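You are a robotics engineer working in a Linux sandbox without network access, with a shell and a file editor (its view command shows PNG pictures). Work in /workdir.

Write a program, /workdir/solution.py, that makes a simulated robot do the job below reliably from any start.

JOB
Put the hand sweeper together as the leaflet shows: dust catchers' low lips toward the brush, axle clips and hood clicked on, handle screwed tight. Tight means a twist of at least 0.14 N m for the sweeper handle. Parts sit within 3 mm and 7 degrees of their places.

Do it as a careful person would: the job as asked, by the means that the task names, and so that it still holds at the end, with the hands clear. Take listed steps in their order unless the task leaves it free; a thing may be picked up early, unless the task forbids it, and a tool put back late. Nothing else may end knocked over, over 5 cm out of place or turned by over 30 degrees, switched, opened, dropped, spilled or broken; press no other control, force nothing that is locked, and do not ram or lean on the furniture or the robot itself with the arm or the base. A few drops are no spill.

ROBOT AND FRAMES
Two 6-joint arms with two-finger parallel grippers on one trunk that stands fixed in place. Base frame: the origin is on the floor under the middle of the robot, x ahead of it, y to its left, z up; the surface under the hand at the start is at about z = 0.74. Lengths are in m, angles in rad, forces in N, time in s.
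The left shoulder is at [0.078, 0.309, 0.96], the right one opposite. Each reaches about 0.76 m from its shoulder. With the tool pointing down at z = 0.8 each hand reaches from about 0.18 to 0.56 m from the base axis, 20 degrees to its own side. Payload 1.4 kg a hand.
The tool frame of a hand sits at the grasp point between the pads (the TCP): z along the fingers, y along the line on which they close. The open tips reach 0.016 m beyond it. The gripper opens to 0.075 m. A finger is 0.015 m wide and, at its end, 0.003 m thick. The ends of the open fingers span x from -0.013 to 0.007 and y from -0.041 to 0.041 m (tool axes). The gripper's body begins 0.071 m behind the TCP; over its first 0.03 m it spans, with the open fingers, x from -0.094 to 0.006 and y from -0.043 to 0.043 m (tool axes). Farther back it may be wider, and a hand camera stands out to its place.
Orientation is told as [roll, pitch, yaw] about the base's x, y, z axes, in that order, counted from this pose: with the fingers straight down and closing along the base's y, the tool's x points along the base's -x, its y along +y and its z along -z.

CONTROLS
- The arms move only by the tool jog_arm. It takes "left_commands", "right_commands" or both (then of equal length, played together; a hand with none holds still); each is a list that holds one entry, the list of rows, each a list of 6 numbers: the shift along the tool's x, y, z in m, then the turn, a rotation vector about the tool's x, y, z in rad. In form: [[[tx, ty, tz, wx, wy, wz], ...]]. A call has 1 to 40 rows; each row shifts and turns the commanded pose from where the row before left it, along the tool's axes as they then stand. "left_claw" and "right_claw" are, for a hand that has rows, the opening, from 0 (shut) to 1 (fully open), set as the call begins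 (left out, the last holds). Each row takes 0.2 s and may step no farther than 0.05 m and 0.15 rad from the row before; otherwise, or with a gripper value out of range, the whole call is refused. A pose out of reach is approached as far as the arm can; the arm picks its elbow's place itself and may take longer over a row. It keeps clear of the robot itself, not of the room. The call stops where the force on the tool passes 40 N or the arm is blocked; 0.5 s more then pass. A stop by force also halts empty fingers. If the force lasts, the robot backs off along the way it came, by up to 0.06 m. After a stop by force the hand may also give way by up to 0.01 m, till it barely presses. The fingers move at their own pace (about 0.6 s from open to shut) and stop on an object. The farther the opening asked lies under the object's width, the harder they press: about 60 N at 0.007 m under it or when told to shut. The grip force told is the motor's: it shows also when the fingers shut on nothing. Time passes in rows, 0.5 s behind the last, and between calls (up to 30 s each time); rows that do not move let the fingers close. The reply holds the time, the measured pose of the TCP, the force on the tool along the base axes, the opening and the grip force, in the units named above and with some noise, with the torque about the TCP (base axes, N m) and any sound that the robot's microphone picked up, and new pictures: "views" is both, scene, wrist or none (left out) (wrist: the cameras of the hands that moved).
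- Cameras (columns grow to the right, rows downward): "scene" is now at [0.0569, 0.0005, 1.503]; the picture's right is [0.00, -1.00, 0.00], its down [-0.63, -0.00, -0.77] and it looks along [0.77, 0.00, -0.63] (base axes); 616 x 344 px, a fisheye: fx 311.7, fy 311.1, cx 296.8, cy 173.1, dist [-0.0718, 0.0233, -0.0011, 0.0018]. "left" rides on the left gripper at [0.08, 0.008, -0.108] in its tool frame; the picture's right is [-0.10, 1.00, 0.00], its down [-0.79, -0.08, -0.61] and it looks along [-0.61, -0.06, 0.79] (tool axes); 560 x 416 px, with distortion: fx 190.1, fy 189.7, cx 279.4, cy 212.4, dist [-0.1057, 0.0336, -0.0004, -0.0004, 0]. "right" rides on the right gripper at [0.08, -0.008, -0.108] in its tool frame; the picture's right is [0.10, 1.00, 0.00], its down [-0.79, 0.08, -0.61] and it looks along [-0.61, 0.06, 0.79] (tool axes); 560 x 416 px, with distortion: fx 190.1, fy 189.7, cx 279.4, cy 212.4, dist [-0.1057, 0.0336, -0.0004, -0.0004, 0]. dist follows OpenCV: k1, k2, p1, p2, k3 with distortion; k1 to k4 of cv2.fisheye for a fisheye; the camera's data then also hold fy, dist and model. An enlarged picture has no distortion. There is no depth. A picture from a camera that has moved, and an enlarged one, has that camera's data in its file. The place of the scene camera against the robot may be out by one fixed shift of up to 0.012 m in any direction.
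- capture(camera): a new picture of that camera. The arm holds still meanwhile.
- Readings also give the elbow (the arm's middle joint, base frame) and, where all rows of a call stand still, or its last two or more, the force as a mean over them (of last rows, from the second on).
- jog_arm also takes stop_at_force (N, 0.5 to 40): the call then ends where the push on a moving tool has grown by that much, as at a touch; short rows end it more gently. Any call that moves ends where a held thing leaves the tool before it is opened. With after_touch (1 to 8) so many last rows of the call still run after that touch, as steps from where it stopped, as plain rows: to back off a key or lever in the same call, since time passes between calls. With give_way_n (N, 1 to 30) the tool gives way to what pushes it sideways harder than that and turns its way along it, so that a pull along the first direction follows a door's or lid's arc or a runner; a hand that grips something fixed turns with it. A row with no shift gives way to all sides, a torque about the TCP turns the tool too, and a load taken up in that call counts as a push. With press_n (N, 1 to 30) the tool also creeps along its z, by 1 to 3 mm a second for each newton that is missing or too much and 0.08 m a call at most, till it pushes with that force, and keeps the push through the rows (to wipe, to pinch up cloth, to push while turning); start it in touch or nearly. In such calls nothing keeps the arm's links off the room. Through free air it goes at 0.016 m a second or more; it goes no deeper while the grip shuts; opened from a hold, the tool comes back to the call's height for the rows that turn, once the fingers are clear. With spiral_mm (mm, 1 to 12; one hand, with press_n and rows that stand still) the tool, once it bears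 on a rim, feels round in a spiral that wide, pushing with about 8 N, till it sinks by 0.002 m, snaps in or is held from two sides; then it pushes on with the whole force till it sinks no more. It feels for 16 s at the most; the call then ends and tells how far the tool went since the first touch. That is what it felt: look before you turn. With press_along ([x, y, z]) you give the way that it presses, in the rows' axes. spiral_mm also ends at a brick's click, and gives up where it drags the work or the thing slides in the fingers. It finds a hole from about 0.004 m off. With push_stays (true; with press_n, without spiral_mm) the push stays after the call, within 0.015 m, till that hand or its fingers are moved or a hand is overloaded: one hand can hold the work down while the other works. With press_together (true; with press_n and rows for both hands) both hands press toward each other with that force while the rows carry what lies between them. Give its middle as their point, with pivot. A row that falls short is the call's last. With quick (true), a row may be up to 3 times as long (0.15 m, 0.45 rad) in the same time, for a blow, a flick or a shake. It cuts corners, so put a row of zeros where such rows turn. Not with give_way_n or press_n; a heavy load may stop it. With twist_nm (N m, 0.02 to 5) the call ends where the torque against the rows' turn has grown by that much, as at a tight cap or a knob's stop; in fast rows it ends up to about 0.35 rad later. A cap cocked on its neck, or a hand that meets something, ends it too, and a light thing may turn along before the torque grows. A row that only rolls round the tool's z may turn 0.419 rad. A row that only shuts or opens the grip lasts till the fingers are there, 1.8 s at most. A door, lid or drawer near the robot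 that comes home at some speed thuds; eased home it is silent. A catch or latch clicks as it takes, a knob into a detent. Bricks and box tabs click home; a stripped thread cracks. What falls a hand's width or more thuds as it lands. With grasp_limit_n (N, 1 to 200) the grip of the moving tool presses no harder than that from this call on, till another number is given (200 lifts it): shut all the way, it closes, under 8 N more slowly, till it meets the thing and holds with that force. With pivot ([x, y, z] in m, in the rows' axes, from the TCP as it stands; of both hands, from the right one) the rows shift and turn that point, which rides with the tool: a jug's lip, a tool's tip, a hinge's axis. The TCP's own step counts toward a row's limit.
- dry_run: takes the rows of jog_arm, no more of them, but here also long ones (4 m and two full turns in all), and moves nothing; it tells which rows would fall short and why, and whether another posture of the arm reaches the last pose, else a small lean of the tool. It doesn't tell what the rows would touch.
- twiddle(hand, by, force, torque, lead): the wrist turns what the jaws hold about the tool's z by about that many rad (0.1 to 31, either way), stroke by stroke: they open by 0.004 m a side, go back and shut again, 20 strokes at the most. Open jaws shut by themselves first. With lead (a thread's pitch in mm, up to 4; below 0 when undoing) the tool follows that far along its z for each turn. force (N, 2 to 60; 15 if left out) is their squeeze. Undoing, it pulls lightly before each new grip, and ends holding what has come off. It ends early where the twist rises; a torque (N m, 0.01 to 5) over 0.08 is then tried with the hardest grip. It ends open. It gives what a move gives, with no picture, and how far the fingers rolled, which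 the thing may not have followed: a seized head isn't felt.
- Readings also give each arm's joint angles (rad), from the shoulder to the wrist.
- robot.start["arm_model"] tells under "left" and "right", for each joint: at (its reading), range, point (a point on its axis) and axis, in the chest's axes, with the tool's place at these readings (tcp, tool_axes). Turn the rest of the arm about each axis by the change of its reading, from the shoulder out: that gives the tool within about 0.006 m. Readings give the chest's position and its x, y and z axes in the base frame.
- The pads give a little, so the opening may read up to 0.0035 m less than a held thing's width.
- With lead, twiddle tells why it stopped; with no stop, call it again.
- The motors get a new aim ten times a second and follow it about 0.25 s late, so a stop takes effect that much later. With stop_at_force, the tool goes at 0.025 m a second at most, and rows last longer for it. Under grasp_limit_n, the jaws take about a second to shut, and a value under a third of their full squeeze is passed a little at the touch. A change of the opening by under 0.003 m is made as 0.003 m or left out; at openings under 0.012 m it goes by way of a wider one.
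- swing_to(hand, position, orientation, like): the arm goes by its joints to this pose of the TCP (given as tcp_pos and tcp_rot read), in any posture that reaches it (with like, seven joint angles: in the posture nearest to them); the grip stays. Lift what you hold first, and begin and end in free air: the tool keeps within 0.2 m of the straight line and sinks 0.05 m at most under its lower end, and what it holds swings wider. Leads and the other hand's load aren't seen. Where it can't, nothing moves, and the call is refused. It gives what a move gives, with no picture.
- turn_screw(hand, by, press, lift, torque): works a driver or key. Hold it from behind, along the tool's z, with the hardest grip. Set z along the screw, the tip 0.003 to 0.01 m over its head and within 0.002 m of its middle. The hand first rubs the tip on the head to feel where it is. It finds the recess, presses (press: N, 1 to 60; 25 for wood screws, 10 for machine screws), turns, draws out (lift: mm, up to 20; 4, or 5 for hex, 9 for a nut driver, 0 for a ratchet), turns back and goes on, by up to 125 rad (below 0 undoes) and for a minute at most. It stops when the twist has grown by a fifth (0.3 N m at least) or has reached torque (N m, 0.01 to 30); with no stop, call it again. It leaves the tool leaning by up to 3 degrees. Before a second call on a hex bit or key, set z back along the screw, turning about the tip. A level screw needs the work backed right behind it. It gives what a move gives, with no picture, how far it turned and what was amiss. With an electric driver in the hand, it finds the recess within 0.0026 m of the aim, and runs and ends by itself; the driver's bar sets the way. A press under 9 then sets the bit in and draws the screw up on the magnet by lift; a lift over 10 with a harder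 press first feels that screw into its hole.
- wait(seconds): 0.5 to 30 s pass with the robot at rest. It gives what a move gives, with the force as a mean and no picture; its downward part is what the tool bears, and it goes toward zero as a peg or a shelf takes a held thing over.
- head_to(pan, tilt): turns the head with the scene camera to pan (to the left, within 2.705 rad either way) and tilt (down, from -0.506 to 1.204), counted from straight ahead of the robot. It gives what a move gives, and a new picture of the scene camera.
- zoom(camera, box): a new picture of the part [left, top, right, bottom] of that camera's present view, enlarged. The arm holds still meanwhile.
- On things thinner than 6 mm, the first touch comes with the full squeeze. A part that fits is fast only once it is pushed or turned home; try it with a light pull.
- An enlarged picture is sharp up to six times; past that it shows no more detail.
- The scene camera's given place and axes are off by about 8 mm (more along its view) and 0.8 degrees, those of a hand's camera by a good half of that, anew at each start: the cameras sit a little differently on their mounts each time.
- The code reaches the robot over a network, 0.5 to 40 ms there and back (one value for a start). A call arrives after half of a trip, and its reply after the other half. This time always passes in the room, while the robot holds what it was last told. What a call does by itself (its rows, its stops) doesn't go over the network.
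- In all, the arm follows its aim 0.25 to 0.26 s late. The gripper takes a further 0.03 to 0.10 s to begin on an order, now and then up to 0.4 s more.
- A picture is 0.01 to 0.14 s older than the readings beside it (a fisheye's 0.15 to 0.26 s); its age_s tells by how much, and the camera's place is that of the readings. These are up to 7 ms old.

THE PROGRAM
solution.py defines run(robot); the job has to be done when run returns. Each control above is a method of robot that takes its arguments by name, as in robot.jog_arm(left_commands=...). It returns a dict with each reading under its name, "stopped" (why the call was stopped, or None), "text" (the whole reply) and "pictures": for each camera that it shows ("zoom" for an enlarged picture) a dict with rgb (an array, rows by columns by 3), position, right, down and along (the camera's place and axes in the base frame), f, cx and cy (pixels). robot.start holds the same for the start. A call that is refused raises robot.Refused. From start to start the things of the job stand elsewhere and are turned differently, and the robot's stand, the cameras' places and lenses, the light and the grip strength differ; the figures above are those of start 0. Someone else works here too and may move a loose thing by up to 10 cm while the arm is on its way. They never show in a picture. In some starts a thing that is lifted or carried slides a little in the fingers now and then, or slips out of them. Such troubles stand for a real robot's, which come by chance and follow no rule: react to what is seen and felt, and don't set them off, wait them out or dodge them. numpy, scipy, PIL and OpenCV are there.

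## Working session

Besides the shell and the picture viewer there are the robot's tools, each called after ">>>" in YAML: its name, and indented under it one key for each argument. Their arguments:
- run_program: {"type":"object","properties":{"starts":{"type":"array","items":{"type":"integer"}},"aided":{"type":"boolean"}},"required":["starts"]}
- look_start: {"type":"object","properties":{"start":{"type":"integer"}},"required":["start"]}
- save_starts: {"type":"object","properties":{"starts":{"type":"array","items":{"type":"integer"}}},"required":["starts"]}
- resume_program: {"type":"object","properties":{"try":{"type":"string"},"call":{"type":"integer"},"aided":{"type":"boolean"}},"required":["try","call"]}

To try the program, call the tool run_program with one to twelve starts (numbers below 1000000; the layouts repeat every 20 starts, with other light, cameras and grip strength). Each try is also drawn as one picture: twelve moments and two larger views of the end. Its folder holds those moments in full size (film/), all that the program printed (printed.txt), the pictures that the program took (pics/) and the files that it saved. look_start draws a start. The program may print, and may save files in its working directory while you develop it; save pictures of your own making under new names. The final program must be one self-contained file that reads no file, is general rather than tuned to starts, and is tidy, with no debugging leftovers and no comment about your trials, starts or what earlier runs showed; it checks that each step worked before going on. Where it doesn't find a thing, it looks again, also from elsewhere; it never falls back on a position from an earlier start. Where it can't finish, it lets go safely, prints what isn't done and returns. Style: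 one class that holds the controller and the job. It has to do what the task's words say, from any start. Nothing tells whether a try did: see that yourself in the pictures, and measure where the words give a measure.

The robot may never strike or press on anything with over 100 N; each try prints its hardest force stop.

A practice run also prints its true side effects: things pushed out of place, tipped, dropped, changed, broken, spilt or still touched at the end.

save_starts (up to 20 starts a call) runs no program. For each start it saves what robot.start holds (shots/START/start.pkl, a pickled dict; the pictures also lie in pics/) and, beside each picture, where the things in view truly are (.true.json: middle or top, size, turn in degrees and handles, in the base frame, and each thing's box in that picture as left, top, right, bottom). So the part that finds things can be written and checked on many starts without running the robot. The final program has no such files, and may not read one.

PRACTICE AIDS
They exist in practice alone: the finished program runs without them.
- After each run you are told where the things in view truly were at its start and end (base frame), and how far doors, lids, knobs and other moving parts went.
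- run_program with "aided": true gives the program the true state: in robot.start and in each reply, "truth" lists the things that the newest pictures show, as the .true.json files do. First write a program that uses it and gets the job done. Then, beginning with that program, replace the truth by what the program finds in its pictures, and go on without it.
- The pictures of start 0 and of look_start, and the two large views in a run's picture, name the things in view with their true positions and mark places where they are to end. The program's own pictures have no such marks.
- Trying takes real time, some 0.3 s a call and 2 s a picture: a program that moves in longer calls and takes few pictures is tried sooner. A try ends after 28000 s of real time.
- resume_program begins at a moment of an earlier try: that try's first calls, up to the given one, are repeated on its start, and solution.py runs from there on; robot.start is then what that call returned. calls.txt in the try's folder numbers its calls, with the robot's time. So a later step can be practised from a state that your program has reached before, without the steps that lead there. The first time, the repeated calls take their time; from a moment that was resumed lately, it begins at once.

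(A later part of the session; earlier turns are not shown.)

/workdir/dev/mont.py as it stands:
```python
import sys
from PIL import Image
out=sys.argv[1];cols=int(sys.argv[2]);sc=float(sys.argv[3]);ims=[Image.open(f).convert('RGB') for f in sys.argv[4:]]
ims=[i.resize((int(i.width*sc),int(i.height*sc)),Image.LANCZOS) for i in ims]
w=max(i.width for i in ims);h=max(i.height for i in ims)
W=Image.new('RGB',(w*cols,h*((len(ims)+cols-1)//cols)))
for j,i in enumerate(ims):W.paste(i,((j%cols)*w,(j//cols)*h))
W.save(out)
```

```bash
cd /workdir && sed -n 381,760p src/d_job.py
```

```text
            choices.append((strain + (abs(pitch + 20) + abs(yaw) + abs(roll)) / 40, place))
        for cost, place in sorted(choices, key=lambda choice: choice[0])[:4]:
            if cost < 6 and all(self.room(way.arm, place @ way.hold.tool, 60, 20, alone=True) > 15
                                for way in (giver, taker)):
                return cost, place
        return None

    def route(self, part, starts, ends):
        """The cheapest way from one of starts to one of ends, by one hand or from hand to hand, or None."""
        routes = [SimpleNamespace(cost=start.cost + end.cost, first=start, then='put', place=end.place)
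                  for start in starts for end in ends if start.arm is end.arm and start.hold is end.hold]
        pairs = sorted(((start.cost + end.cost + 8, start, end) for start in starts for end in ends
                        if start.arm is not end.arm), key=lambda pair: pair[0])
        for cost, start, end in pairs[:60]:
            if any(route.cost < cost for route in routes):
                break
            met = self.meeting(part, start, end)
            if met:
                routes.append(SimpleNamespace(cost=cost + met[0], first=start, then='pass', place=met[1], taker=end))
        return min(routes, key=lambda route: route.cost, default=None)

    def free_places(self, part):
        """Poses in which a part can be laid on the bare board, the nearest first."""
        found = []
        for lie in part.kind.flat:
            for yaw in range(0, 360, 30):
                for x, y in itertools.product(range(-120, 121, 40), range(-360, 361, 36)):
                    place = shifted(turned(lie, yaw * Z), (x, y, 0))
                    found.append((norm(place[:2, 3] - part.pose[:2, 3]) + 2 * abs(x + 60), yaw, place))
        bodies, used = self.bodies(part), collections.Counter()
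        for _, yaw, place in sorted(found, key=lambda item: item[0]):
            feet = carry(place, part.form.dots) * [1, 1, 0] + 12 * Z
            slot = yaw, round(place[2, 1]), round(place[1, 3] / 150)
            if (not used[slot] and (np.abs(feet[:, :2]) < (158, 400)).all()
                    and clearance(bodies, feet, np.full(len(feet), 10.0), 1) > 0):
                used[slot] += 1
                yield place

    def plan(self, part, goal):
        """The cheapest route of a part to its goal, if need be with a stop on the board."""
        sort = part.kind
        pairs = [(arm, hold) for arm in self.arms for hold in sort.holds]
        held = [(arm, SimpleNamespace(**{**vars(arm.hold), 'tool': inverse(arm.grip)}))
                for arm in self.arms if arm.load is part]
        starts = [SimpleNamespace(arm=arm, hold=hold, cost=0) for arm, hold in held] or [
            way for twin in (sort.twins if sort.spin == 2 else [pose()])
            for way in self.ways(part, part.pose @ twin, pairs)]
        place = shifted(self.frame.pose @ goal, sort.drop * Z)
        ends = [end for twin in sort.twins
                for end in self.ways(part, place @ twin, [pair for pair in pairs + held if pair[1].final])]
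        routes = list(filter(None, [self.route(part, starts, ends)]))
        if starts and not (routes and routes[0].cost < 25):
            for place in itertools.islice(self.free_places(part), 80):
                lay = min(((start.cost + way.cost, start) for start in starts
                           for way in self.ways(part, place, [(start.arm, start.hold)])),
                          key=lambda pair: pair[0], default=None)
                onward = lay and self.route(part, self.ways(part, place, pairs), ends)
                if onward:
                    routes.append(SimpleNamespace(cost=lay[0] + onward.cost + 10, first=lay[1], then='lay', place=place))
                if len(routes) > 8:
                    break
        return min(routes, key=lambda route: route.cost, default=None)

    # ------------------------------------------------------------ handling

    def pick(self, arm, part, hold):
        """Close in on a part by sight, grip it and lift it."""
        self.park(self.other(arm))
        opening, planned = hold.width + JAW_PLAY, part.pose
        tool, table = part.pose @ hold.tool, self.sensitivity(arm)[:3]
        wary = 3 * math.sqrt(np.trace(table @ self.doubt @ table.T))
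        above = shifted(tool, -20 * part.pose[:3, :3] @ hold.way + 25 * Z)
        while self.room(arm, above, opening, 60, alone=True) < min(wary + 12, 45) and above[2, 3] < 200:
            above = shifted(above, 10 * Z)
        self.travel(arm, above, opening=opening)
        if wary > 25:
            self.look(arm)
        self.find_again(self.look(arm, part), part)
        part.pose = upright(part.kind, part.pose)
        moved_by = gap(planned, part.pose)
        if norm(moved_by[:3]) > 15 or norm(moved_by[3:]) > 12:
            raise Setback(f'the {part.kind.name} lies otherwise than it seemed')
        for _ in range(3):
            back = -24 * part.pose[:3, :3] @ hold.way
            self.move(arm, shifted(part.pose @ hold.tool, back), 0.5)
            view = self.look(arm, part)
            if not self.refit(view, part, 2, 2):
                self.find_again(view, part)
            part.pose = upright(part.kind, part.pose)
            if norm(gap(self.where(arm), shifted(part.pose @ hold.tool, back))[:3]) < 4:
                break
        self.move(arm, part.pose @ hold.tool, 0.15, free=False)
        part.failed[id(hold)] += 2
        if gap(self.where(arm), part.pose @ hold.tool)[2] < -3:
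            self.shift(arm, back)
            raise Setback(f'the fingers do not get down to the {part.kind.name}')
        self.grip(arm, part, hold, part.pose)
        self.shift(arm, 30 * Z)
        self.check_load(arm, self.look(arm, part), 2)

    def grip(self, arm, part, hold, place):
        """Shut the fingers on a part. They centre it and square it to themselves."""
        grip = inverse(self.where(arm)) @ place
        self.set_jaws(arm, 0, grasp_limit_n=200)
        if not holds(arm, hold):
            self.set_jaws(arm, hold.width + JAW_PLAY)
            self.shift(arm, -35 * place[:3, :3] @ hold.way)
            raise Setback(f'the fingers missed the {part.kind.name}')
        closing, pad = grip[:3, :3] @ hold.tool[:3, 1], carry(grip @ hold.tool, PAD)
        arm.grip = shifted(turned(grip, np.degrees(np.cross(closing, Y)), pad), -pad[1] * Y)
        arm.load, arm.hold, part.goal, part.stands = part, hold, None, False
        self.note_pose(arm, arm.told)

    def check_load(self, arm, view, slack=1.0):
        """Measure the load anew, as it may have slid or swung in the fingers."""
        part = arm.load
        if not holds(arm, arm.hold) or not (self.refit_load(view, arm, slack) or self.refit_load(view, arm, 4)):
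            arm.unsure = True
            raise Setback(f'the {part.kind.name} is not in the fingers as it was')

    def let_go(self, arm, play=9):
        """Take the strain off the joints, then open the fingers."""
        arm.load, arm.push, arm.goal, arm.lead = None, 0, arm.joints, np.zeros(6)
        self.send(arm, [joints_of(arm.side, arm.told)[0]])
        self.set_jaws(arm, max(arm.hold.width + play, 13), 2)

    def hand_over(self, giver, place, taker, hold):
        """Hold the load up for the other hand, which closes in on it by sight."""
        part = giver.load
        self.travel(giver, place @ inverse(giver.grip), pace=0.7)
        self.check_load(giver, self.look(giver, part))
        self.travel(taker, shifted(part.pose @ hold.tool, -75 * part.pose[:3, :3] @ hold.way),
                    opening=hold.width + JAW_PLAY)
        error = np.eye(4)
        for spread, back in ((5, 26), (2, 22), (1.5, 0)):
            view = self.look(taker, part)
            fit = fit_part(view, part.kind, error @ part.pose, self.bodies(part), spread, spread)
            if fit.share < 0.5:
                raise Setback(f'the {taker.side} hand does not see the {part.kind.name}')
            error = fit.pose @ inverse(part.pose)
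            self.move(taker, shifted(fit.pose @ hold.tool, -back * fit.pose[:3, :3] @ hold.way), 0.4 if back else 0.15)
        self.grip(taker, part, hold, fit.pose)
        self.let_go(giver, JAW_PLAY)
        self.shift(giver, -60 * part.pose[:3, :3] @ giver.hold.way, 0.4)
        self.park(giver)
        self.check_load(taker, self.look(taker, part), 2)

    def lay_down(self, arm, place):
        part = arm.load
        self.travel(arm, shifted(place, 25 * Z) @ inverse(arm.grip), pace=0.7)
        self.check_load(arm, self.look(arm, part))
        self.move(arm, shifted(place, -Z) @ inverse(arm.grip), 0.15, free=False)
        self.let_go(arm)
        part.pose = place
        self.shift(arm, 35 * Z)

    def line_up(self, arm, goal, height):
        """Hold the load over a pose in the frame, by sight."""
        for _ in range(4):
            self.approach(arm, shifted(self.frame.pose @ goal, height * Z) @ inverse(arm.grip), 0.4)
            thought = arm.load.pose
            view = self.look(arm, arm.load)
            self.refit_frame(view)
            self.check_load(arm, view, 0.5)
            if norm(gap(thought, arm.load.pose)[:2]) < 1:
                break
        self.approach(arm, shifted(self.frame.pose @ goal, (height - 1) * Z) @ inverse(arm.grip), 0.4)

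    def jiggle(self, arm, reach):
        middle, path = self.where(arm, arm.goal), []
        for way in (Y, -Y, X, -X):
            path += [self.joints_for(arm, shifted(middle, reach * way)), arm.goal]
        self.drive(arm, path, 0.06, free=False)

    def sink(self, arm, place):
        """Lower the load into the frame in stages, jiggling it where it catches. Tells whether it got there."""
        sort = arm.load.kind
        for height in [*np.arange(sort.entry - 6, sort.drop + 2, -11), sort.drop - 3]:
            self.lower(arm, shifted(place, height * Z) @ inverse(arm.grip))
            if sort is HANDLE:
                arm.push = THREAD_PUSH
                self.drive(arm, [arm.goal], free=False)
            for reach in (1.5, 2.5, 4, None):
                if arm.load.pose[2, 3] - place[2, 3] < max(height + 3.5, sort.drop + 2.5):
                    break
                if reach is None:
                    return False
                self.jiggle(arm, reach)
        return True

    def press(self, arm):
        """Push the load straight down, harder and harder, till it clicks. Tells whether it did."""
        start, per_newton = arm.joints, give(arm.side, arm.joints, arm.grip[:3, 3], -1)
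        push, clicked = 8.0, False
        while not clicked and push < 55 and norm(arm.force) < 37:
            push += min(6, 38.5 - norm(arm.force))
            self.send(arm, [start + push * per_newton] * 2)
            clicked = 'snap' in self.heard or 'click' in self.heard
        self.send(arm, [start + share * push * per_newton for share in (0.6, 0.3, 0.1, 0)])
        arm.goal, arm.lead = start, np.zeros(6)
        return clicked

    def swing(self, arm, tool, yaws, pace):
        """Take the hand round the boss, through a tool pose turned by each of yaws."""
        path = [self.joints_for(arm, turned(tool, yaw * Z, self.frame.pose[:3, 3])) for yaw in yaws]
        self.drive(arm, path, pace, free=False)

    def put(self, arm, place, goal):
        """Bring the load to its place in the frame, let go, and see that it sits."""
        part, sort = arm.load, arm.load.kind
        seat = inverse(self.frame.pose) @ shifted(place, -sort.drop * Z)
        self.travel(arm, shifted(self.frame.pose @ seat, (sort.entry + 20) * Z) @ inverse(arm.grip), pace=0.7)
        self.check_load(arm, self.look(arm, part))
        self.line_up(arm, seat, sort.entry + 9)
        if not self.sink(arm, self.frame.pose @ seat) or sort.clicks and not self.press(arm):
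            arm.push = 0
            self.lower(arm, shifted(self.frame.pose @ seat, (sort.entry + 20) * Z) @ inverse(arm.grip), 0.2)
            raise Setback(f'the {sort.name} catches on the frame')
        if sort is HANDLE:
            self.swing(arm, self.where(arm, arm.goal), range(-5, -31, -5), 0.5)
        self.let_go(arm)
        part.pose, part.goal = shifted(self.frame.pose @ seat, sort.drop * Z * (sort is HANDLE)), goal
        self.shift(arm, -45 * self.where(arm)[:3, 2] if sort is HANDLE else 25 * Z)
        self.check_seat(self.look(arm, part), part)

    def check_seat(self, view, part):
        """See that a fitted part sits in its place; if not, it counts as loose again."""
        seat = part.pose
        seen = self.refit(view, part, 1.5, 2)
        miss = gap(seat, upright(part.kind, part.pose))
        if not seen or norm(miss[:3]) > 2.5 or norm(miss[3:]) > 5:
            part.goal = None
            self.find_again(view, part)
            raise Setback(f'the {part.kind.name} does not sit in its place')
        part.pose = seat

    def advance(self, sort, goal):
        """The next step in taking a part of this kind to a goal in the frame. Tells whether it is there."""
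        loose = [arm.load for arm in self.arms if arm.load] or [
            part for part in self.parts if part.kind is sort and part.goal is None and part.pose is not None]
        routes = [(route, part) for part in loose[:2] for route in [self.plan(part, goal)] if route]
        if not routes:
            for arm in self.arms:
                arm.unsure = bool(arm.load)
            for part in loose:
                part.pose = part.pose if part.stands or any(arm.load is part for arm in self.arms) else None
            raise Setback(f'no {sort.name} is found within reach')
        route, part = min(routes, key=lambda pair: pair[0].cost)
        arm = route.first.arm
        if arm.load is None:
            part.pose = route.first.place
            self.pick(arm, part, route.first.hold)
        elif route.then == 'pass':
            self.hand_over(arm, route.place, route.taker.arm, route.taker.hold)
        elif route.then == 'lay':
            self.lay_down(arm, route.place)
        else:
            self.put(arm, route.place, goal)
        return part.goal is goal

    def widest_stroke(self, part):
        """The arm, the hold and the yaws, clockwise from above, of the widest easy stroke on the standing handle."""
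        yaws, choices = np.arange(170, -171, -10), []
        for arm, hold in itertools.product(self.arms, [hold for hold in HANDLE.holds if hold.final]):
            costs = [min([way.cost for way in self.ways(part, shifted(self.frame.pose @ part.goal, 3 * Z)
                                                        @ pose(axes=turn(yaw * Z)), [(arm, hold)])], default=99)
                     for yaw in yaws]
            choices += [(max(costs[first:first + count]) - 0.8 * count, arm, hold, yaws[first:first + count])
                        for count in range(3, 14) for first in range(len(yaws) - count)]
        cost, *stroke = min(choices, key=lambda choice: choice[0])
        if cost > 50:
            raise Setback('no hand can turn the handle')
        return stroke

    def tighten(self, part):
        """Screw the handle down stroke by stroke, with a grip that slips at a safe twist. Tells whether it is tight."""
        arm, hold, yaws = self.widest_stroke(part)
        arm.hold = hold
        self.park(self.other(arm))
        tool = shifted(self.frame.pose @ part.goal, 3 * Z) @ arm.hold.tool
        first = turned(tool, yaws[0] * Z, self.frame.pose[:3, 3])
        self.travel(arm, shifted(first, -55 * first[:3, 2]), opening=arm.hold.width + JAW_PLAY)
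        for back in (25, 0):
            self.look(arm, part)
            self.move(arm, shifted(first, -back * first[:3, 2]), 0.3)
        squeeze, twists = THREAD_SQUEEZE, []
        while len(twists) * (yaws[0] - yaws[-1]) < 1800 and squeeze < 60:
            self.set_jaws(arm, 0, 1, grasp_limit_n=squeeze)
            if not holds(arm, arm.hold):
                raise Setback('the fingers missed the handle')
            arm.push = THREAD_PUSH
            self.swing(arm, tool, yaws[1:], 0.7)
            twists.append(arm.twist)
            self.let_go(arm, JAW_PLAY)
            before = part.pose[2, 3]
            self.refit(self.look(arm, part), part, (0.5, 0.5, 2), 0.5)
            down = (inverse(self.frame.pose @ part.goal) @ part.pose)[2, 3] < 1.2
            if down and twists[-1] > min(twists[0], 0.15) + 1.7 * TIGHT:
                self.shift(arm, -55 * self.where(arm)[:3, 2], 0.4)
                return True
            squeeze += 8 * (before - part.pose[2, 3] < 0.15 and down or twists[-1] > twists[0] + TIGHT)
            self.swing(arm, tool, yaws[-2::-1], 0.9)
        raise Setback('the handle does not come tight')

    def recover(self):
        """Get back to a known state: empty hands clear, a doubtful load put down, and lost parts found."""
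        for arm in self.arms:
            arm.push = 0
            if arm.load and (arm.unsure or not holds(arm, arm.hold)):
                part, arm.unsure = arm.load, False
                if arm.opening > 1:
                    self.set_down(arm)
                arm.load, part.pose = None, None
        for arm in self.arms:
            if not arm.load and not arm.parked:
                self.shift(arm, -40 * self.where(arm)[:3, 2], 0.4)
                self.park(arm)
        if any(part.pose is None for part in self.parts) and not any(arm.load for arm in self.arms):
            self.spot_missing(self.survey())

    def set_down(self, arm):
        """Lower a load whose pose is in doubt onto the bare board, and let go."""
        part = arm.load
        places = (place for place in self.free_places(part) if self.ways(part, place, [(arm, arm.hold)]))
        place = next(places, None)
        if place is not None:
            self.travel(arm, shifted(place, 40 * Z) @ arm.hold.tool, pace=0.7)
            self.move(arm, shifted(place, 3 * Z) @ arm.hold.tool, 0.15, free=False)
        self.let_go(arm, 20)

    def insist(self, step, *details):
        """Repeat a step till it tells that it is done, recovering from setbacks."""
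        setbacks, shaken = 0, False
        for _ in range(30):
            try:
                if shaken:
                    self.recover()
                shaken = False
                if step(*details):
                    return
            except Setback:
                setbacks, shaken = setbacks + 1, True
                if setbacks > MOST_SETBACKS:
                    raise
        raise Setback('the steps lead nowhere')

    def get_ready(self):
        self.spot_missing(self.survey(first=True))
        for arm in self.arms:
            self.find_mount(arm)
        return True

    def assemble(self):
        for sort in LEAFLET:
            for goal in sort.goals:
                if not any(part.goal is goal for part in self.parts):
                    self.insist(self.advance, sort, goal)
        self.insist(self.tighten, next(part for part in self.parts if part.kind is HANDLE))

    def run(self):
        try:
            self.insist(self.get_ready)
            self.assemble()
            print('The sweeper is put together.')
        except (Setback, self.robot.Refused) as trouble:
            left = [part.kind.name for part in self.parts if part.goal is None] or ['tightening the handle']
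            print(f"Not done: {', '.join(left)} ({trouble}).")
        for arm in self.arms:
            try:
                if arm.load:
                    self.set_down(arm)
                self.park(arm)
            except (Setback, self.robot.Refused) as trouble:
                print(f'The {arm.side} hand is not clear: {trouble}.')
```

```bash
cd /workdir && cat dev/harness.py dev/t1.py dev/t2.py dev/go.sh mk.sh dev/off.py dev/sub.py dev/lg.sh dev/sum.sh; ls runs | tail -20; df -h . | tail -1
```

```text
# ================= development harness
import os, pickle, sys, time
np.set_printoptions(precision=2, suppress=True, linewidth=200)
KINDS = {k.name: k for k in (WHEEL, ROLLER, CLIP, CATCHER, COMB, HOOD, HANDLE)}


def draw(view, bodies, others=(), sc=1, spacing=4, im=None, col=(0, 255, 0)):
    if im is None:
        im = (255 * (view.rgb / 255) ** .7).astype(np.uint8)
        im = np.ascontiguousarray(cv2.resize(im, None, fx=sc, fy=sc, interpolation=cv2.INTER_CUBIC)[:, :, ::-1])
    if bodies:
        s = edge_samples(view, bodies, list(others), spacing, most=6000)
        for u in s.pixels: cv2.circle(im, tuple(((u + .5) * sc * 16 - 8).astype(int)), 8, col, -1, cv2.LINE_8, 4)
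    return im


class Counted:
    KNOWN = None
    def __init__(s, robot, n=0):
        s._r, s.n, s.start, s.Refused, s.t, s.trace = robot, n, robot.start, robot.Refused, 0, []
        s.truth = robot.start.get('truth')
    def __getattr__(s, name):
        def call(**kw):
            s.n += 1
            r = getattr(s._r, name)(**kw)
            s.t = r.get('time_s', s.t)
            s.truth = r.get('truth') or s.truth
            s.last = r
            odd = {k: v for k, v in r.items() if v and k not in ('text', 'pictures', 'truth', 'time_s') and not k.startswith(('left', 'right', 'chest', 'head'))}
            extra = [l for l in r.get('text', '').split('\n') if l.strip() and not l.startswith(('left', 'right', 'chest', 'head', 'time_s', 'heard'))]
            extra = [l for l in extra if not l.startswith(('mean', 'stopped'))]
            if extra and name not in ('zoom', 'capture', 'head_to'): print(f'      #{s.n} {name} TEXT', extra, file=LOG)
            if odd: print(f'      #{s.n} {name}', odd, file=LOG)
            return r
        return call


class Saver(pickle.Pickler):
    def persistent_id(s, o):
        for k in KINDS.values():
            if o is k: return ('kind', k.name)
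            if o is k.form: return ('form', k.name)
            if type(o) is SimpleNamespace and hasattr(o, 'way') and any(h is o for h in k.holds):
                for i, h in enumerate(k.holds):
                    if h is o: return ('hold', k.name, i)
            if type(o) is np.ndarray and o.shape == (4, 4):
                for i, g in enumerate(k.goals):
                    if g is o: return ('goal', k.name, i)


class Loader(pickle.Unpickler):
    def persistent_load(s, p):
        k = KINDS[p[1]]
        return k if p[0] == 'kind' else k.form if p[0] == 'form' else k.holds[p[2]] if p[0] == 'hold' else k.goals[p[2]]


def eul(T): return np.r_[T[:3, 3], Rotation.from_matrix(T[:3, :3]).as_euler('xyz', degrees=True)]


class Dev(SweeperJob):
    pending = None
    def __init__(s, robot, resume=None):
        os.makedirs('ov', exist_ok=True); os.makedirs('ck', exist_ok=True)
        if resume:
            s.__dict__.update(Loader(open(resume, 'rb')).load())
            s.ground.form, s.frame.form = board_shape(), frame_shape()
            for a in s.arms: a.__dict__.setdefault('push', 0); a.__dict__.setdefault('unsure', False)
            for p in s.parts: p.failed = collections.Counter()
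            s.robot = Counted(robot, int(os.path.basename(resume)[:-4]))
        else:
            super().__init__(Counted(robot))
            for a in s.arms: a.lens.rgb = None
    def say(s, *a): print(f'#{s.robot.n} t{s.robot.t:.0f}', *a, file=LOG, flush=True)
    def checkpoint(s, tag=''):
        s.flush()
        Saver(open(f'ck/{s.robot.n}.pkl', 'wb')).dump({k: v for k, v in s.__dict__.items() if k not in ('robot', 'pending')})
        s.say('== checkpoint', tag)
    def flush(s):
        if s.pending:
            n, v = s.pending; s.pending = None
            B = s.bodies(); H = s.hands()
            im = draw(v, B[:2], B[2:] + H, sc=1.3, spacing=7)
            im = draw(v, B[2:], B[:2] + H, sc=1.3, im=im, col=(255, 0, 255))
            im = draw(v, H, B, sc=1.3, im=im, col=(255, 255, 0), spacing=7)
            cv2.putText(im, str(n), (4, 18), 0, .6, (255, 255, 255), 2)
            cv2.imwrite(f'ov/{n:04d}.jpg', im, [1, 88])
            pickle.dump(dict(view=SimpleNamespace(**{**vars(v), 'hidden_by': [], 'rgb': cv2.imencode('.jpg', v.rgb.astype(np.uint8), [1, 97])[1]}), hands=[(a.opening, s.where(a)) for a in s.arms], frame=s.frame.pose,
                             parts=[(p.kind.name, p.pose) for p in s.parts]), open(f'ov/{n:04d}.pkl', 'wb'))
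    def picture(s, *a, **k):
        s.flush(); v = super().picture(*a, **k); s.pending = (s.robot.n, v); return v
    def send(s, arm, aims, opening=None, **k):
        s.flush()
        try: super().send(arm, aims, opening, **k)
        finally:
            s.robot.trace.append((s.robot.n, arm.side, len(aims), arm.goal, arm.joints, arm.lead, arm.lags, joints_of(arm.side, arm.aim)[0], arm.force, arm.opening, s.robot.last.get(arm.side + '_wrist_torque')))
            if VERBOSE > 1: s.say('   send', arm.side, len(aims), 'op', round(arm.opening, 1), 'miss', gap(tool_of(arm.side, arm.goal), tool_of(arm.side, arm.joints)), 'F', arm.force)
    def find_mount(s, arm):
        f = super().find_mount(arm); s.pending = None
        s.say('mount', arm.side, round(f.share, 2), f.count, screw_of(inverse(arm.told_mount) @ arm.mount))
    def look(s, arm, *a, **k):
        FITS.clear(); b = s.where(arm); v = super().look(arm, *a, **k)
        if VERBOSE: s.say(' look', arm.side, FITS, 'at', s.where(arm)[:3, 3], 'surprise', gap(b, s.where(arm)))
        return v
    def refit(s, view, part, *a):
        FITS.clear(); b = part.pose; r = super().refit(view, part, *a)
        if VERBOSE: s.say('  refit', part.kind.name, FITS, eul(part.pose), 'by', gap(b, part.pose))
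        return r
    def find_again(s, view, part):
        FITS.clear(); b = part.pose
        try: super().find_again(view, part)
        finally: s.say('  find', part.kind.name, FITS, None if part.pose is None else eul(part.pose))
    def refit_frame(s, view):
        super().refit_frame(view)
        if VERBOSE: s.say('  frame', eul(s.frame.pose))
    def refit_load(s, view, arm, *a):
        FITS.clear(); b = arm.load.pose; r = super().refit_load(view, arm, *a)
        if VERBOSE: s.say('  load', FITS, 'in frame', eul(inverse(s.frame.pose) @ arm.load.pose), 'by', gap(b, arm.load.pose), 'op', round(arm.opening, 1))
        return r
    def pick(s, arm, part, hold):
        s.say('PICK', arm.side, part.kind.name, eul(part.pose), 'tool', eul(part.pose @ hold.tool @ pose(axes=DOWN))[3:])
        return super().pick(arm, part, hold)
    def let_go(s, arm, *a):
        if arm.load: s.say(' LET GO at', eul(inverse(s.frame.pose) @ arm.load.pose), 'F', arm.force)
        super().let_go(arm, *a)
    def plan(s, part, goal):
        t = time.process_time(); r = super().plan(part, goal)
        s.say('plan', part.kind.name, r and (round(r.cost, 1), r.first.arm.side, r.then, eul(r.place)), 'cpu', round(time.process_time() - t, 1)); return r
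    def recover(s):
        s.flush(); s.checkpoint('recover'); super().recover()
    def insist(s, step, *d):
        def logged(*d):
            try: return step(*d)
            except Setback as e:
                s.say('SETBACK', e); s.setbacks = getattr(s, 'setbacks', 0) + 1
                if s.setbacks > MAXSET: raise RuntimeError('too many setbacks')
                raise
        super().insist(logged, *d); s.checkpoint(d[0].name if d and hasattr(d[0], 'name') else '')
    def spot_missing(s, views):
        lost = [p for p in s.parts if p.pose is None]; FITS.clear(); super().spot_missing(views)
        s.say('spotted', [(p.kind.name, None if p.pose is None else eul(p.pose)) for p in lost])
    def swing(s, arm, tool, yaws, pace):
        super().swing(arm, tool, yaws, pace); s.say(' swing', arm.side, yaws[0], yaws[-1], 'twist', arm.twist, 'F', arm.force, 'op', round(arm.opening, 1), s.robot.last[arm.side + '_finger_force'])
    def press(s, arm):
        global VERBOSE
        s.say(' PRESS from', eul(inverse(s.frame.pose) @ arm.load.pose)); n = len(s.robot.trace)
        try: return super().press(arm)
        finally: s.say(' pressed', [t[8].round().tolist() for t in s.robot.trace[n:]], eul(inverse(s.frame.pose) @ arm.load.pose))
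    def jiggle(s, arm, reach):
        b = eul(inverse(s.frame.pose) @ arm.load.pose); super().jiggle(arm, reach)
        s.say(' JIGGLE', reach, b, '->', eul(inverse(s.frame.pose) @ arm.load.pose), 'F', arm.force)
    def grip(s, arm, part, hold, place):
        s.say(' GRIP miss', screw_of(inverse(place @ hold.tool) @ s.where(arm))); super().grip(arm, part, hold, place)
    def finish(s):
        s.flush(); pickle.dump(s.robot.trace, open('trace.pkl', 'wb'))
        s.say('cpu', round(time.process_time()), 'offsets', [np.degrees(a.offsets) for a in s.arms], 'board', eul(s.board), 'lags', [(a.lags * 1e3).round().tolist() for a in s.arms])


FITS = []
LOG = open('log.txt', 'a')
VERBOSE = 1
MAXSET = 4
_wide = wide_fit
_fp = fit_part
def fit_part(view, kind, place, *a):
    f = _fp(view, kind, place, *a)
    if sys._getframe(1).f_code.co_name == 'hand_over': print('      handover fit', round(f.share, 2), f.count, screw_of(inverse(place) @ f.pose), file=LOG)
    return f
def wide_fit(*a, **k):
    f = _wide(*a, **k); FITS.append((round(float(f.share), 2), f.count)); return f
def run(robot):
    j=Dev(robot)
    try:j.run()
    finally:j.finish()
def run(robot):
    j=Dev(robot,'/workdir/runs/018_start0/ck/264.pkl')
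    try:
        for k in (WHEEL,ROLLER,CLIP,CATCHER,COMB,HOOD):
            for g in k.goals:
                if not any(p.goal is g for p in j.parts):j.fit_in(k,g);j.checkpoint(k.name)
    finally:j.finish()
#!/bin/sh
# go.sh run ck : continue the job from a checkpoint
cd /workdir; cat > dev/t2.py <<F
def run(robot):
    j=Dev(robot,'/workdir/runs/$1/ck/$2.pkl')
    try:
        ${3:-pass}
        j.assemble()
        for a in j.arms:j.park(a)
    finally:j.finish()
F
./mk.sh t2
#!/bin/sh
cd /workdir; cat src/*.py dev/harness.py dev/$1.py > solution.py; python3 -c "import ast;ast.parse(open('solution.py').read())"; python3 -m pyflakes solution.py 2>/dev/null | grep -i undefined
# offline access to the job: exec this, then j=job('runs/..../ck/N.pkl')
import glob,os,sys,json
os.chdir('/tmp')
for f in sorted(glob.glob('/workdir/src/*.py'))+['/workdir/dev/harness.py']:exec(open(f).read())
os.chdir('/workdir');LOG=sys.stdout
def job(ck):
    os.chdir('/tmp');j=Dev(SimpleNamespace(start={},Refused=Exception),'/workdir/'+ck);os.chdir('/workdir');return j
def load_pic(f):
    from PIL import Image
    p=json.load(open(f[:-4]+'.json'));p['rgb']=np.array(Image.open(f).convert('RGB'));return p
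def true_board(s):
    s%=20
    return np.array([422 if s in(3,10,12,13,15,17,19) else 522 if s in(2,18) else 472,98 if s in(7,10,11,13,15,16,19) else 148,749.])
def load_view(run,n):
    d=pickle.load(open(f'/workdir/runs/{run}/ov/{n:04d}.pkl','rb'))
    if 'view' in d:
        v=d['view'];v.rgb=cv2.imdecode(v.rgb,1).astype(np.float32)
    else:
        k=sorted(glob.glob(f'/workdir/runs/{run}/ov/*.pkl')).index(f'/workdir/runs/{run}/ov/{n:04d}.pkl')
        f=[f for f in sorted(glob.glob(f'/workdir/runs/{run}/pics/*.png')) if int(os.path.basename(f)[:3]) not in(0,3,8,10)][k]
        v=view_of(load_pic(f));v.pose=d['pose']
    v.hidden_by=[(hand_shape(round(o,1)),T) for o,T in d['hands']]
    v.bodies=[(board_shape(),pose()),(frame_shape(),d['frame'])]+[(KINDS[k].form,T) for k,T in d['parts'] if T is not None]
    v.parts=d['parts'];v.tools=[T for o,T in d['hands']]
    return v
def matched(v,form,T,B,name,size=(600,600),pad=15):
    s=edge_samples(v,[(form,T)],B+v.hidden_by,4.0);o,st=edge_candidates(v,s,3)
    ok=((np.abs(o)<1.2)&(st>0.3)).any(1)
    px=pixels_of(v,carry(T,form.dots));lo=np.maximum(px.min(0)-pad,0).astype(int);hi=np.minimum(px.max(0)+pad,v.size).astype(int)
    sc=min(size[0]/(hi-lo)[0],size[1]/(hi-lo)[1])
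    im=draw(v,[],sc=sc)
    for u,k,w in zip(s.pixels,ok,s.weight):cv2.circle(im,tuple(((u+.5)*sc*16-8).astype(int)),int(8+20*w),(0,200,0) if k else (0,0,255),-1,cv2.LINE_AA,4)
    cv2.imwrite(name,im[int(lo[1]*sc):int(hi[1]*sc),int(lo[0]*sc):int(hi[0]*sc)]);return name
def hcat(files,out='/tmp/m.jpg'):
    ims=[cv2.imread(f) for f in files];h=max(i.shape[0] for i in ims)
    cv2.imwrite(out,np.hstack([np.pad(i,((0,h-i.shape[0]),(0,4),(0,0))) for i in ims]))
def sub(f,a,b,n=1):
    f={'a':'src/a_geom.py','b':'src/b_model.py','c':'src/c_vision.py','d':'src/d_job.py','h':'dev/harness.py'}.get(f,f)
    f='/workdir/'+f;s=open(f).read();assert a in s,(f,a);assert n==0 or s.count(a)==1,('many',f,a);open(f,'w').write(s.replace(a,b))
def cut(f,a,b,new=''):
    f='/workdir/'+{'a':'src/a_geom.py','b':'src/b_model.py','c':'src/c_vision.py','d':'src/d_job.py','h':'dev/harness.py'}.get(f,f)
    s=open(f).read();i=s.index(a);j=s.index(b,i) if b else len(s);open(f,'w').write(s[:i]+new+s[j:])
#!/bin/sh
# lg.sh RUN_start [from to] [width]
awk -v a=${2:-0} -v b=${3:-99999} '{n=$1; sub("#","",n); if(n+0>=a && n+0<=b) print}' /workdir/runs/$1/log.txt | sed 's/array//g; s/np.float64//g; s/  */ /g; s/\[ /[/g' | cut -c1-${4:-170}
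#!/bin/sh
for d in /workdir/runs/$1*; do echo "== $(basename $d)"; grep "SETBACK\|JIGGLE\|'stopped'\|thud\|crack\|rror\|TEXT" $d/log.txt | sed 's/array//g; s/  */ /g; s/\[ /[/g' | cut -c1-${2:-130} | head -${3:-25}; grep -v '^ \|^$' $d/printed.txt | tail -1 | cut -c1-200; done
012_start0
012_start2
013_start0
014_start0
015_start0
016_start0
017_start0
018_start0
019_start0
020_start0
021_start0
022_start0
023_start0
024_start0
025_start0
026_start0
027_start0
027_start1
027_start2
027_start3
/dev/vda        252G  2.9G   79G   4% /
```

```bash
cd /workdir && python3 dev/mont.py /tmp/m.jpg 2 0.9 runs/027_start3/ov/0396.jpg runs/027_start3/ov/0402.jpg runs/027_start3/ov/0407.jpg && dev/lg.sh 027_start3 380 412 190
```

```text
 #380 jog_arm {'heard': 'snap'}
#381 t538 pressed [[0.0, -1.0, 12.0], [0.0, 0.0, 17.0], [0.0, -1.0, 22.0], [-2.0, 0.0, -1.0]] [0.03 0.48 21.59 -0.04 0.04 0.13]
#381 t538 LET GO at [0.03 0.48 21.59 -0.04 0.04 0.13] F [-1.7 0. -1.3]
#385 t541 look left [(0.76, 393)] at [35.45 0.16 100.03] surprise [-0.27 -0.4 -0.24 -0.04 -0.03 -0.12]
#385 t541 refit hood [(0.62, 190)] [39.55 -0.35 22.74 -0.28 0.32 -0.12] by [-0.46 -0.25 0.67 -0.32 0.34 0.05]
#385 t541 == checkpoint hood
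#385 t541 plan handle (0.0, 'right', 'put', ([40. , -0.14, 73.15, 0.03, -0.03, 14.83])) cpu 0.1
#385 t541 PICK right handle [125. -365. 4. 0. 0. 0.] tool [0. -55. 0.]
#388 t549 look right [(0.96, 26)] at [103.05 -364.78 178.15] surprise [-0.23 -0.1 -0.49 0. 0.01 -0.09]
#388 t549 refit handle [(0.55, 91)] [125.12 -367.96 3.99 0.13 0.01 0. ] by [0.12 -2.96 -0.01 0.13 0.01 0. ]
#388 t549 find handle [(0.55, 91)] [125.12 -367.96 3.99 0.13 0.01 0. ]
#390 t551 look right [(0.95, 131)] at [99.33 -365.27 89.88] surprise [0.78 0.95 4.59 0.39 -0.63 -0.15]
#390 t551 refit handle [(0.78, 147)] [124.6 -365.37 4.04 -0.07 -0.05 -0. ] by [-0.52 2.59 0.05 -0.19 -0.06 -0. ]
#391 t553 GRIP miss [1.53 3.36 -0.26 -0.23 0.04 0.33]
#394 t556 look right [(1.0, 42)] at [121.54 -362.86 104.38] surprise [-0.93 -0.19 -1.92 0.08 0.1 -0.1 ]
#394 t556 load [(0.75, 68)] in frame [91.32 -362.93 36.65 -0.38 -2.3 0.3 ] by [2.47 -0.85 -0.02 -0.61 -1.8 0.1 ] op 26.1
#394 t556 plan handle (0.0, 'right', 'put', ([40. , -0.14, 73.15, 0.03, -0.03, 14.83])) cpu 0.1
#396 t562 look right [(0.8, 176)] at [32.41 0.84 168.27] surprise [-1.97 -0.41 -4.59 -0.82 -0. 0.46]
#396 t562 load [(0.33, 66)] in frame [-1.17 2.31 100.06 -0.25 -0.47 15.26] by [0. 0. 0. 0. 0. 0.] op 26.1
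#396 t562 load [(0.45, 81)] in frame [-8.99 -6.55 99.75 -4.23 5.32 15.43] by [-7.85 -8.83 -0.31 -5.35 4.55 0.33] op 26.1
#402 t567 look right [(0.71, 180)] at [38.13 1.32 157.26] surprise [0.28 -0.88 -1.12 -0.07 -0.03 -0.03]
#402 t567 frame [40.03 -0.09 0.07 0.04 -0.02 -0.17]
#402 t567 load [(0.43, 83)] in frame [2.85 0.19 88.55 -0.51 -0.99 14.83] by [0.32 0.13 0.09 0.12 -0.22 -0.01] op 26.1
#407 t571 look right [(0.71, 174)] at [37.86 1.9 159.8 ] surprise [-0.07 -0.51 -0.33 0.03 0. -0.04]
#407 t571 frame [40.03 -0.09 0.07 0.04 -0.02 -0.17]
#407 t571 load [(0.36, 81)] in frame [2.08 0.83 91.06 -0.36 -0.6 14.8 ] by [0. 0. 0. 0. 0. 0.] op 26.1
#407 t571 load [(0.4, 93)] in frame [2.08 0.83 91.06 -0.36 -0.6 14.8 ] by [0. 0. 0. 0. 0. 0.] op 26.1
#407 t571 SETBACK the handle is not in the fingers as it was
#407 t571 == checkpoint recover
#407 t571 LET GO at [2.08 0.83 91.06 -0.36 -0.6 14.8 ] F [-1. -1.8 -0.6]
 #410 jog_arm {'heard': 'thud'}
 #411 jog_arm {'heard': 'thud, thud'}
```

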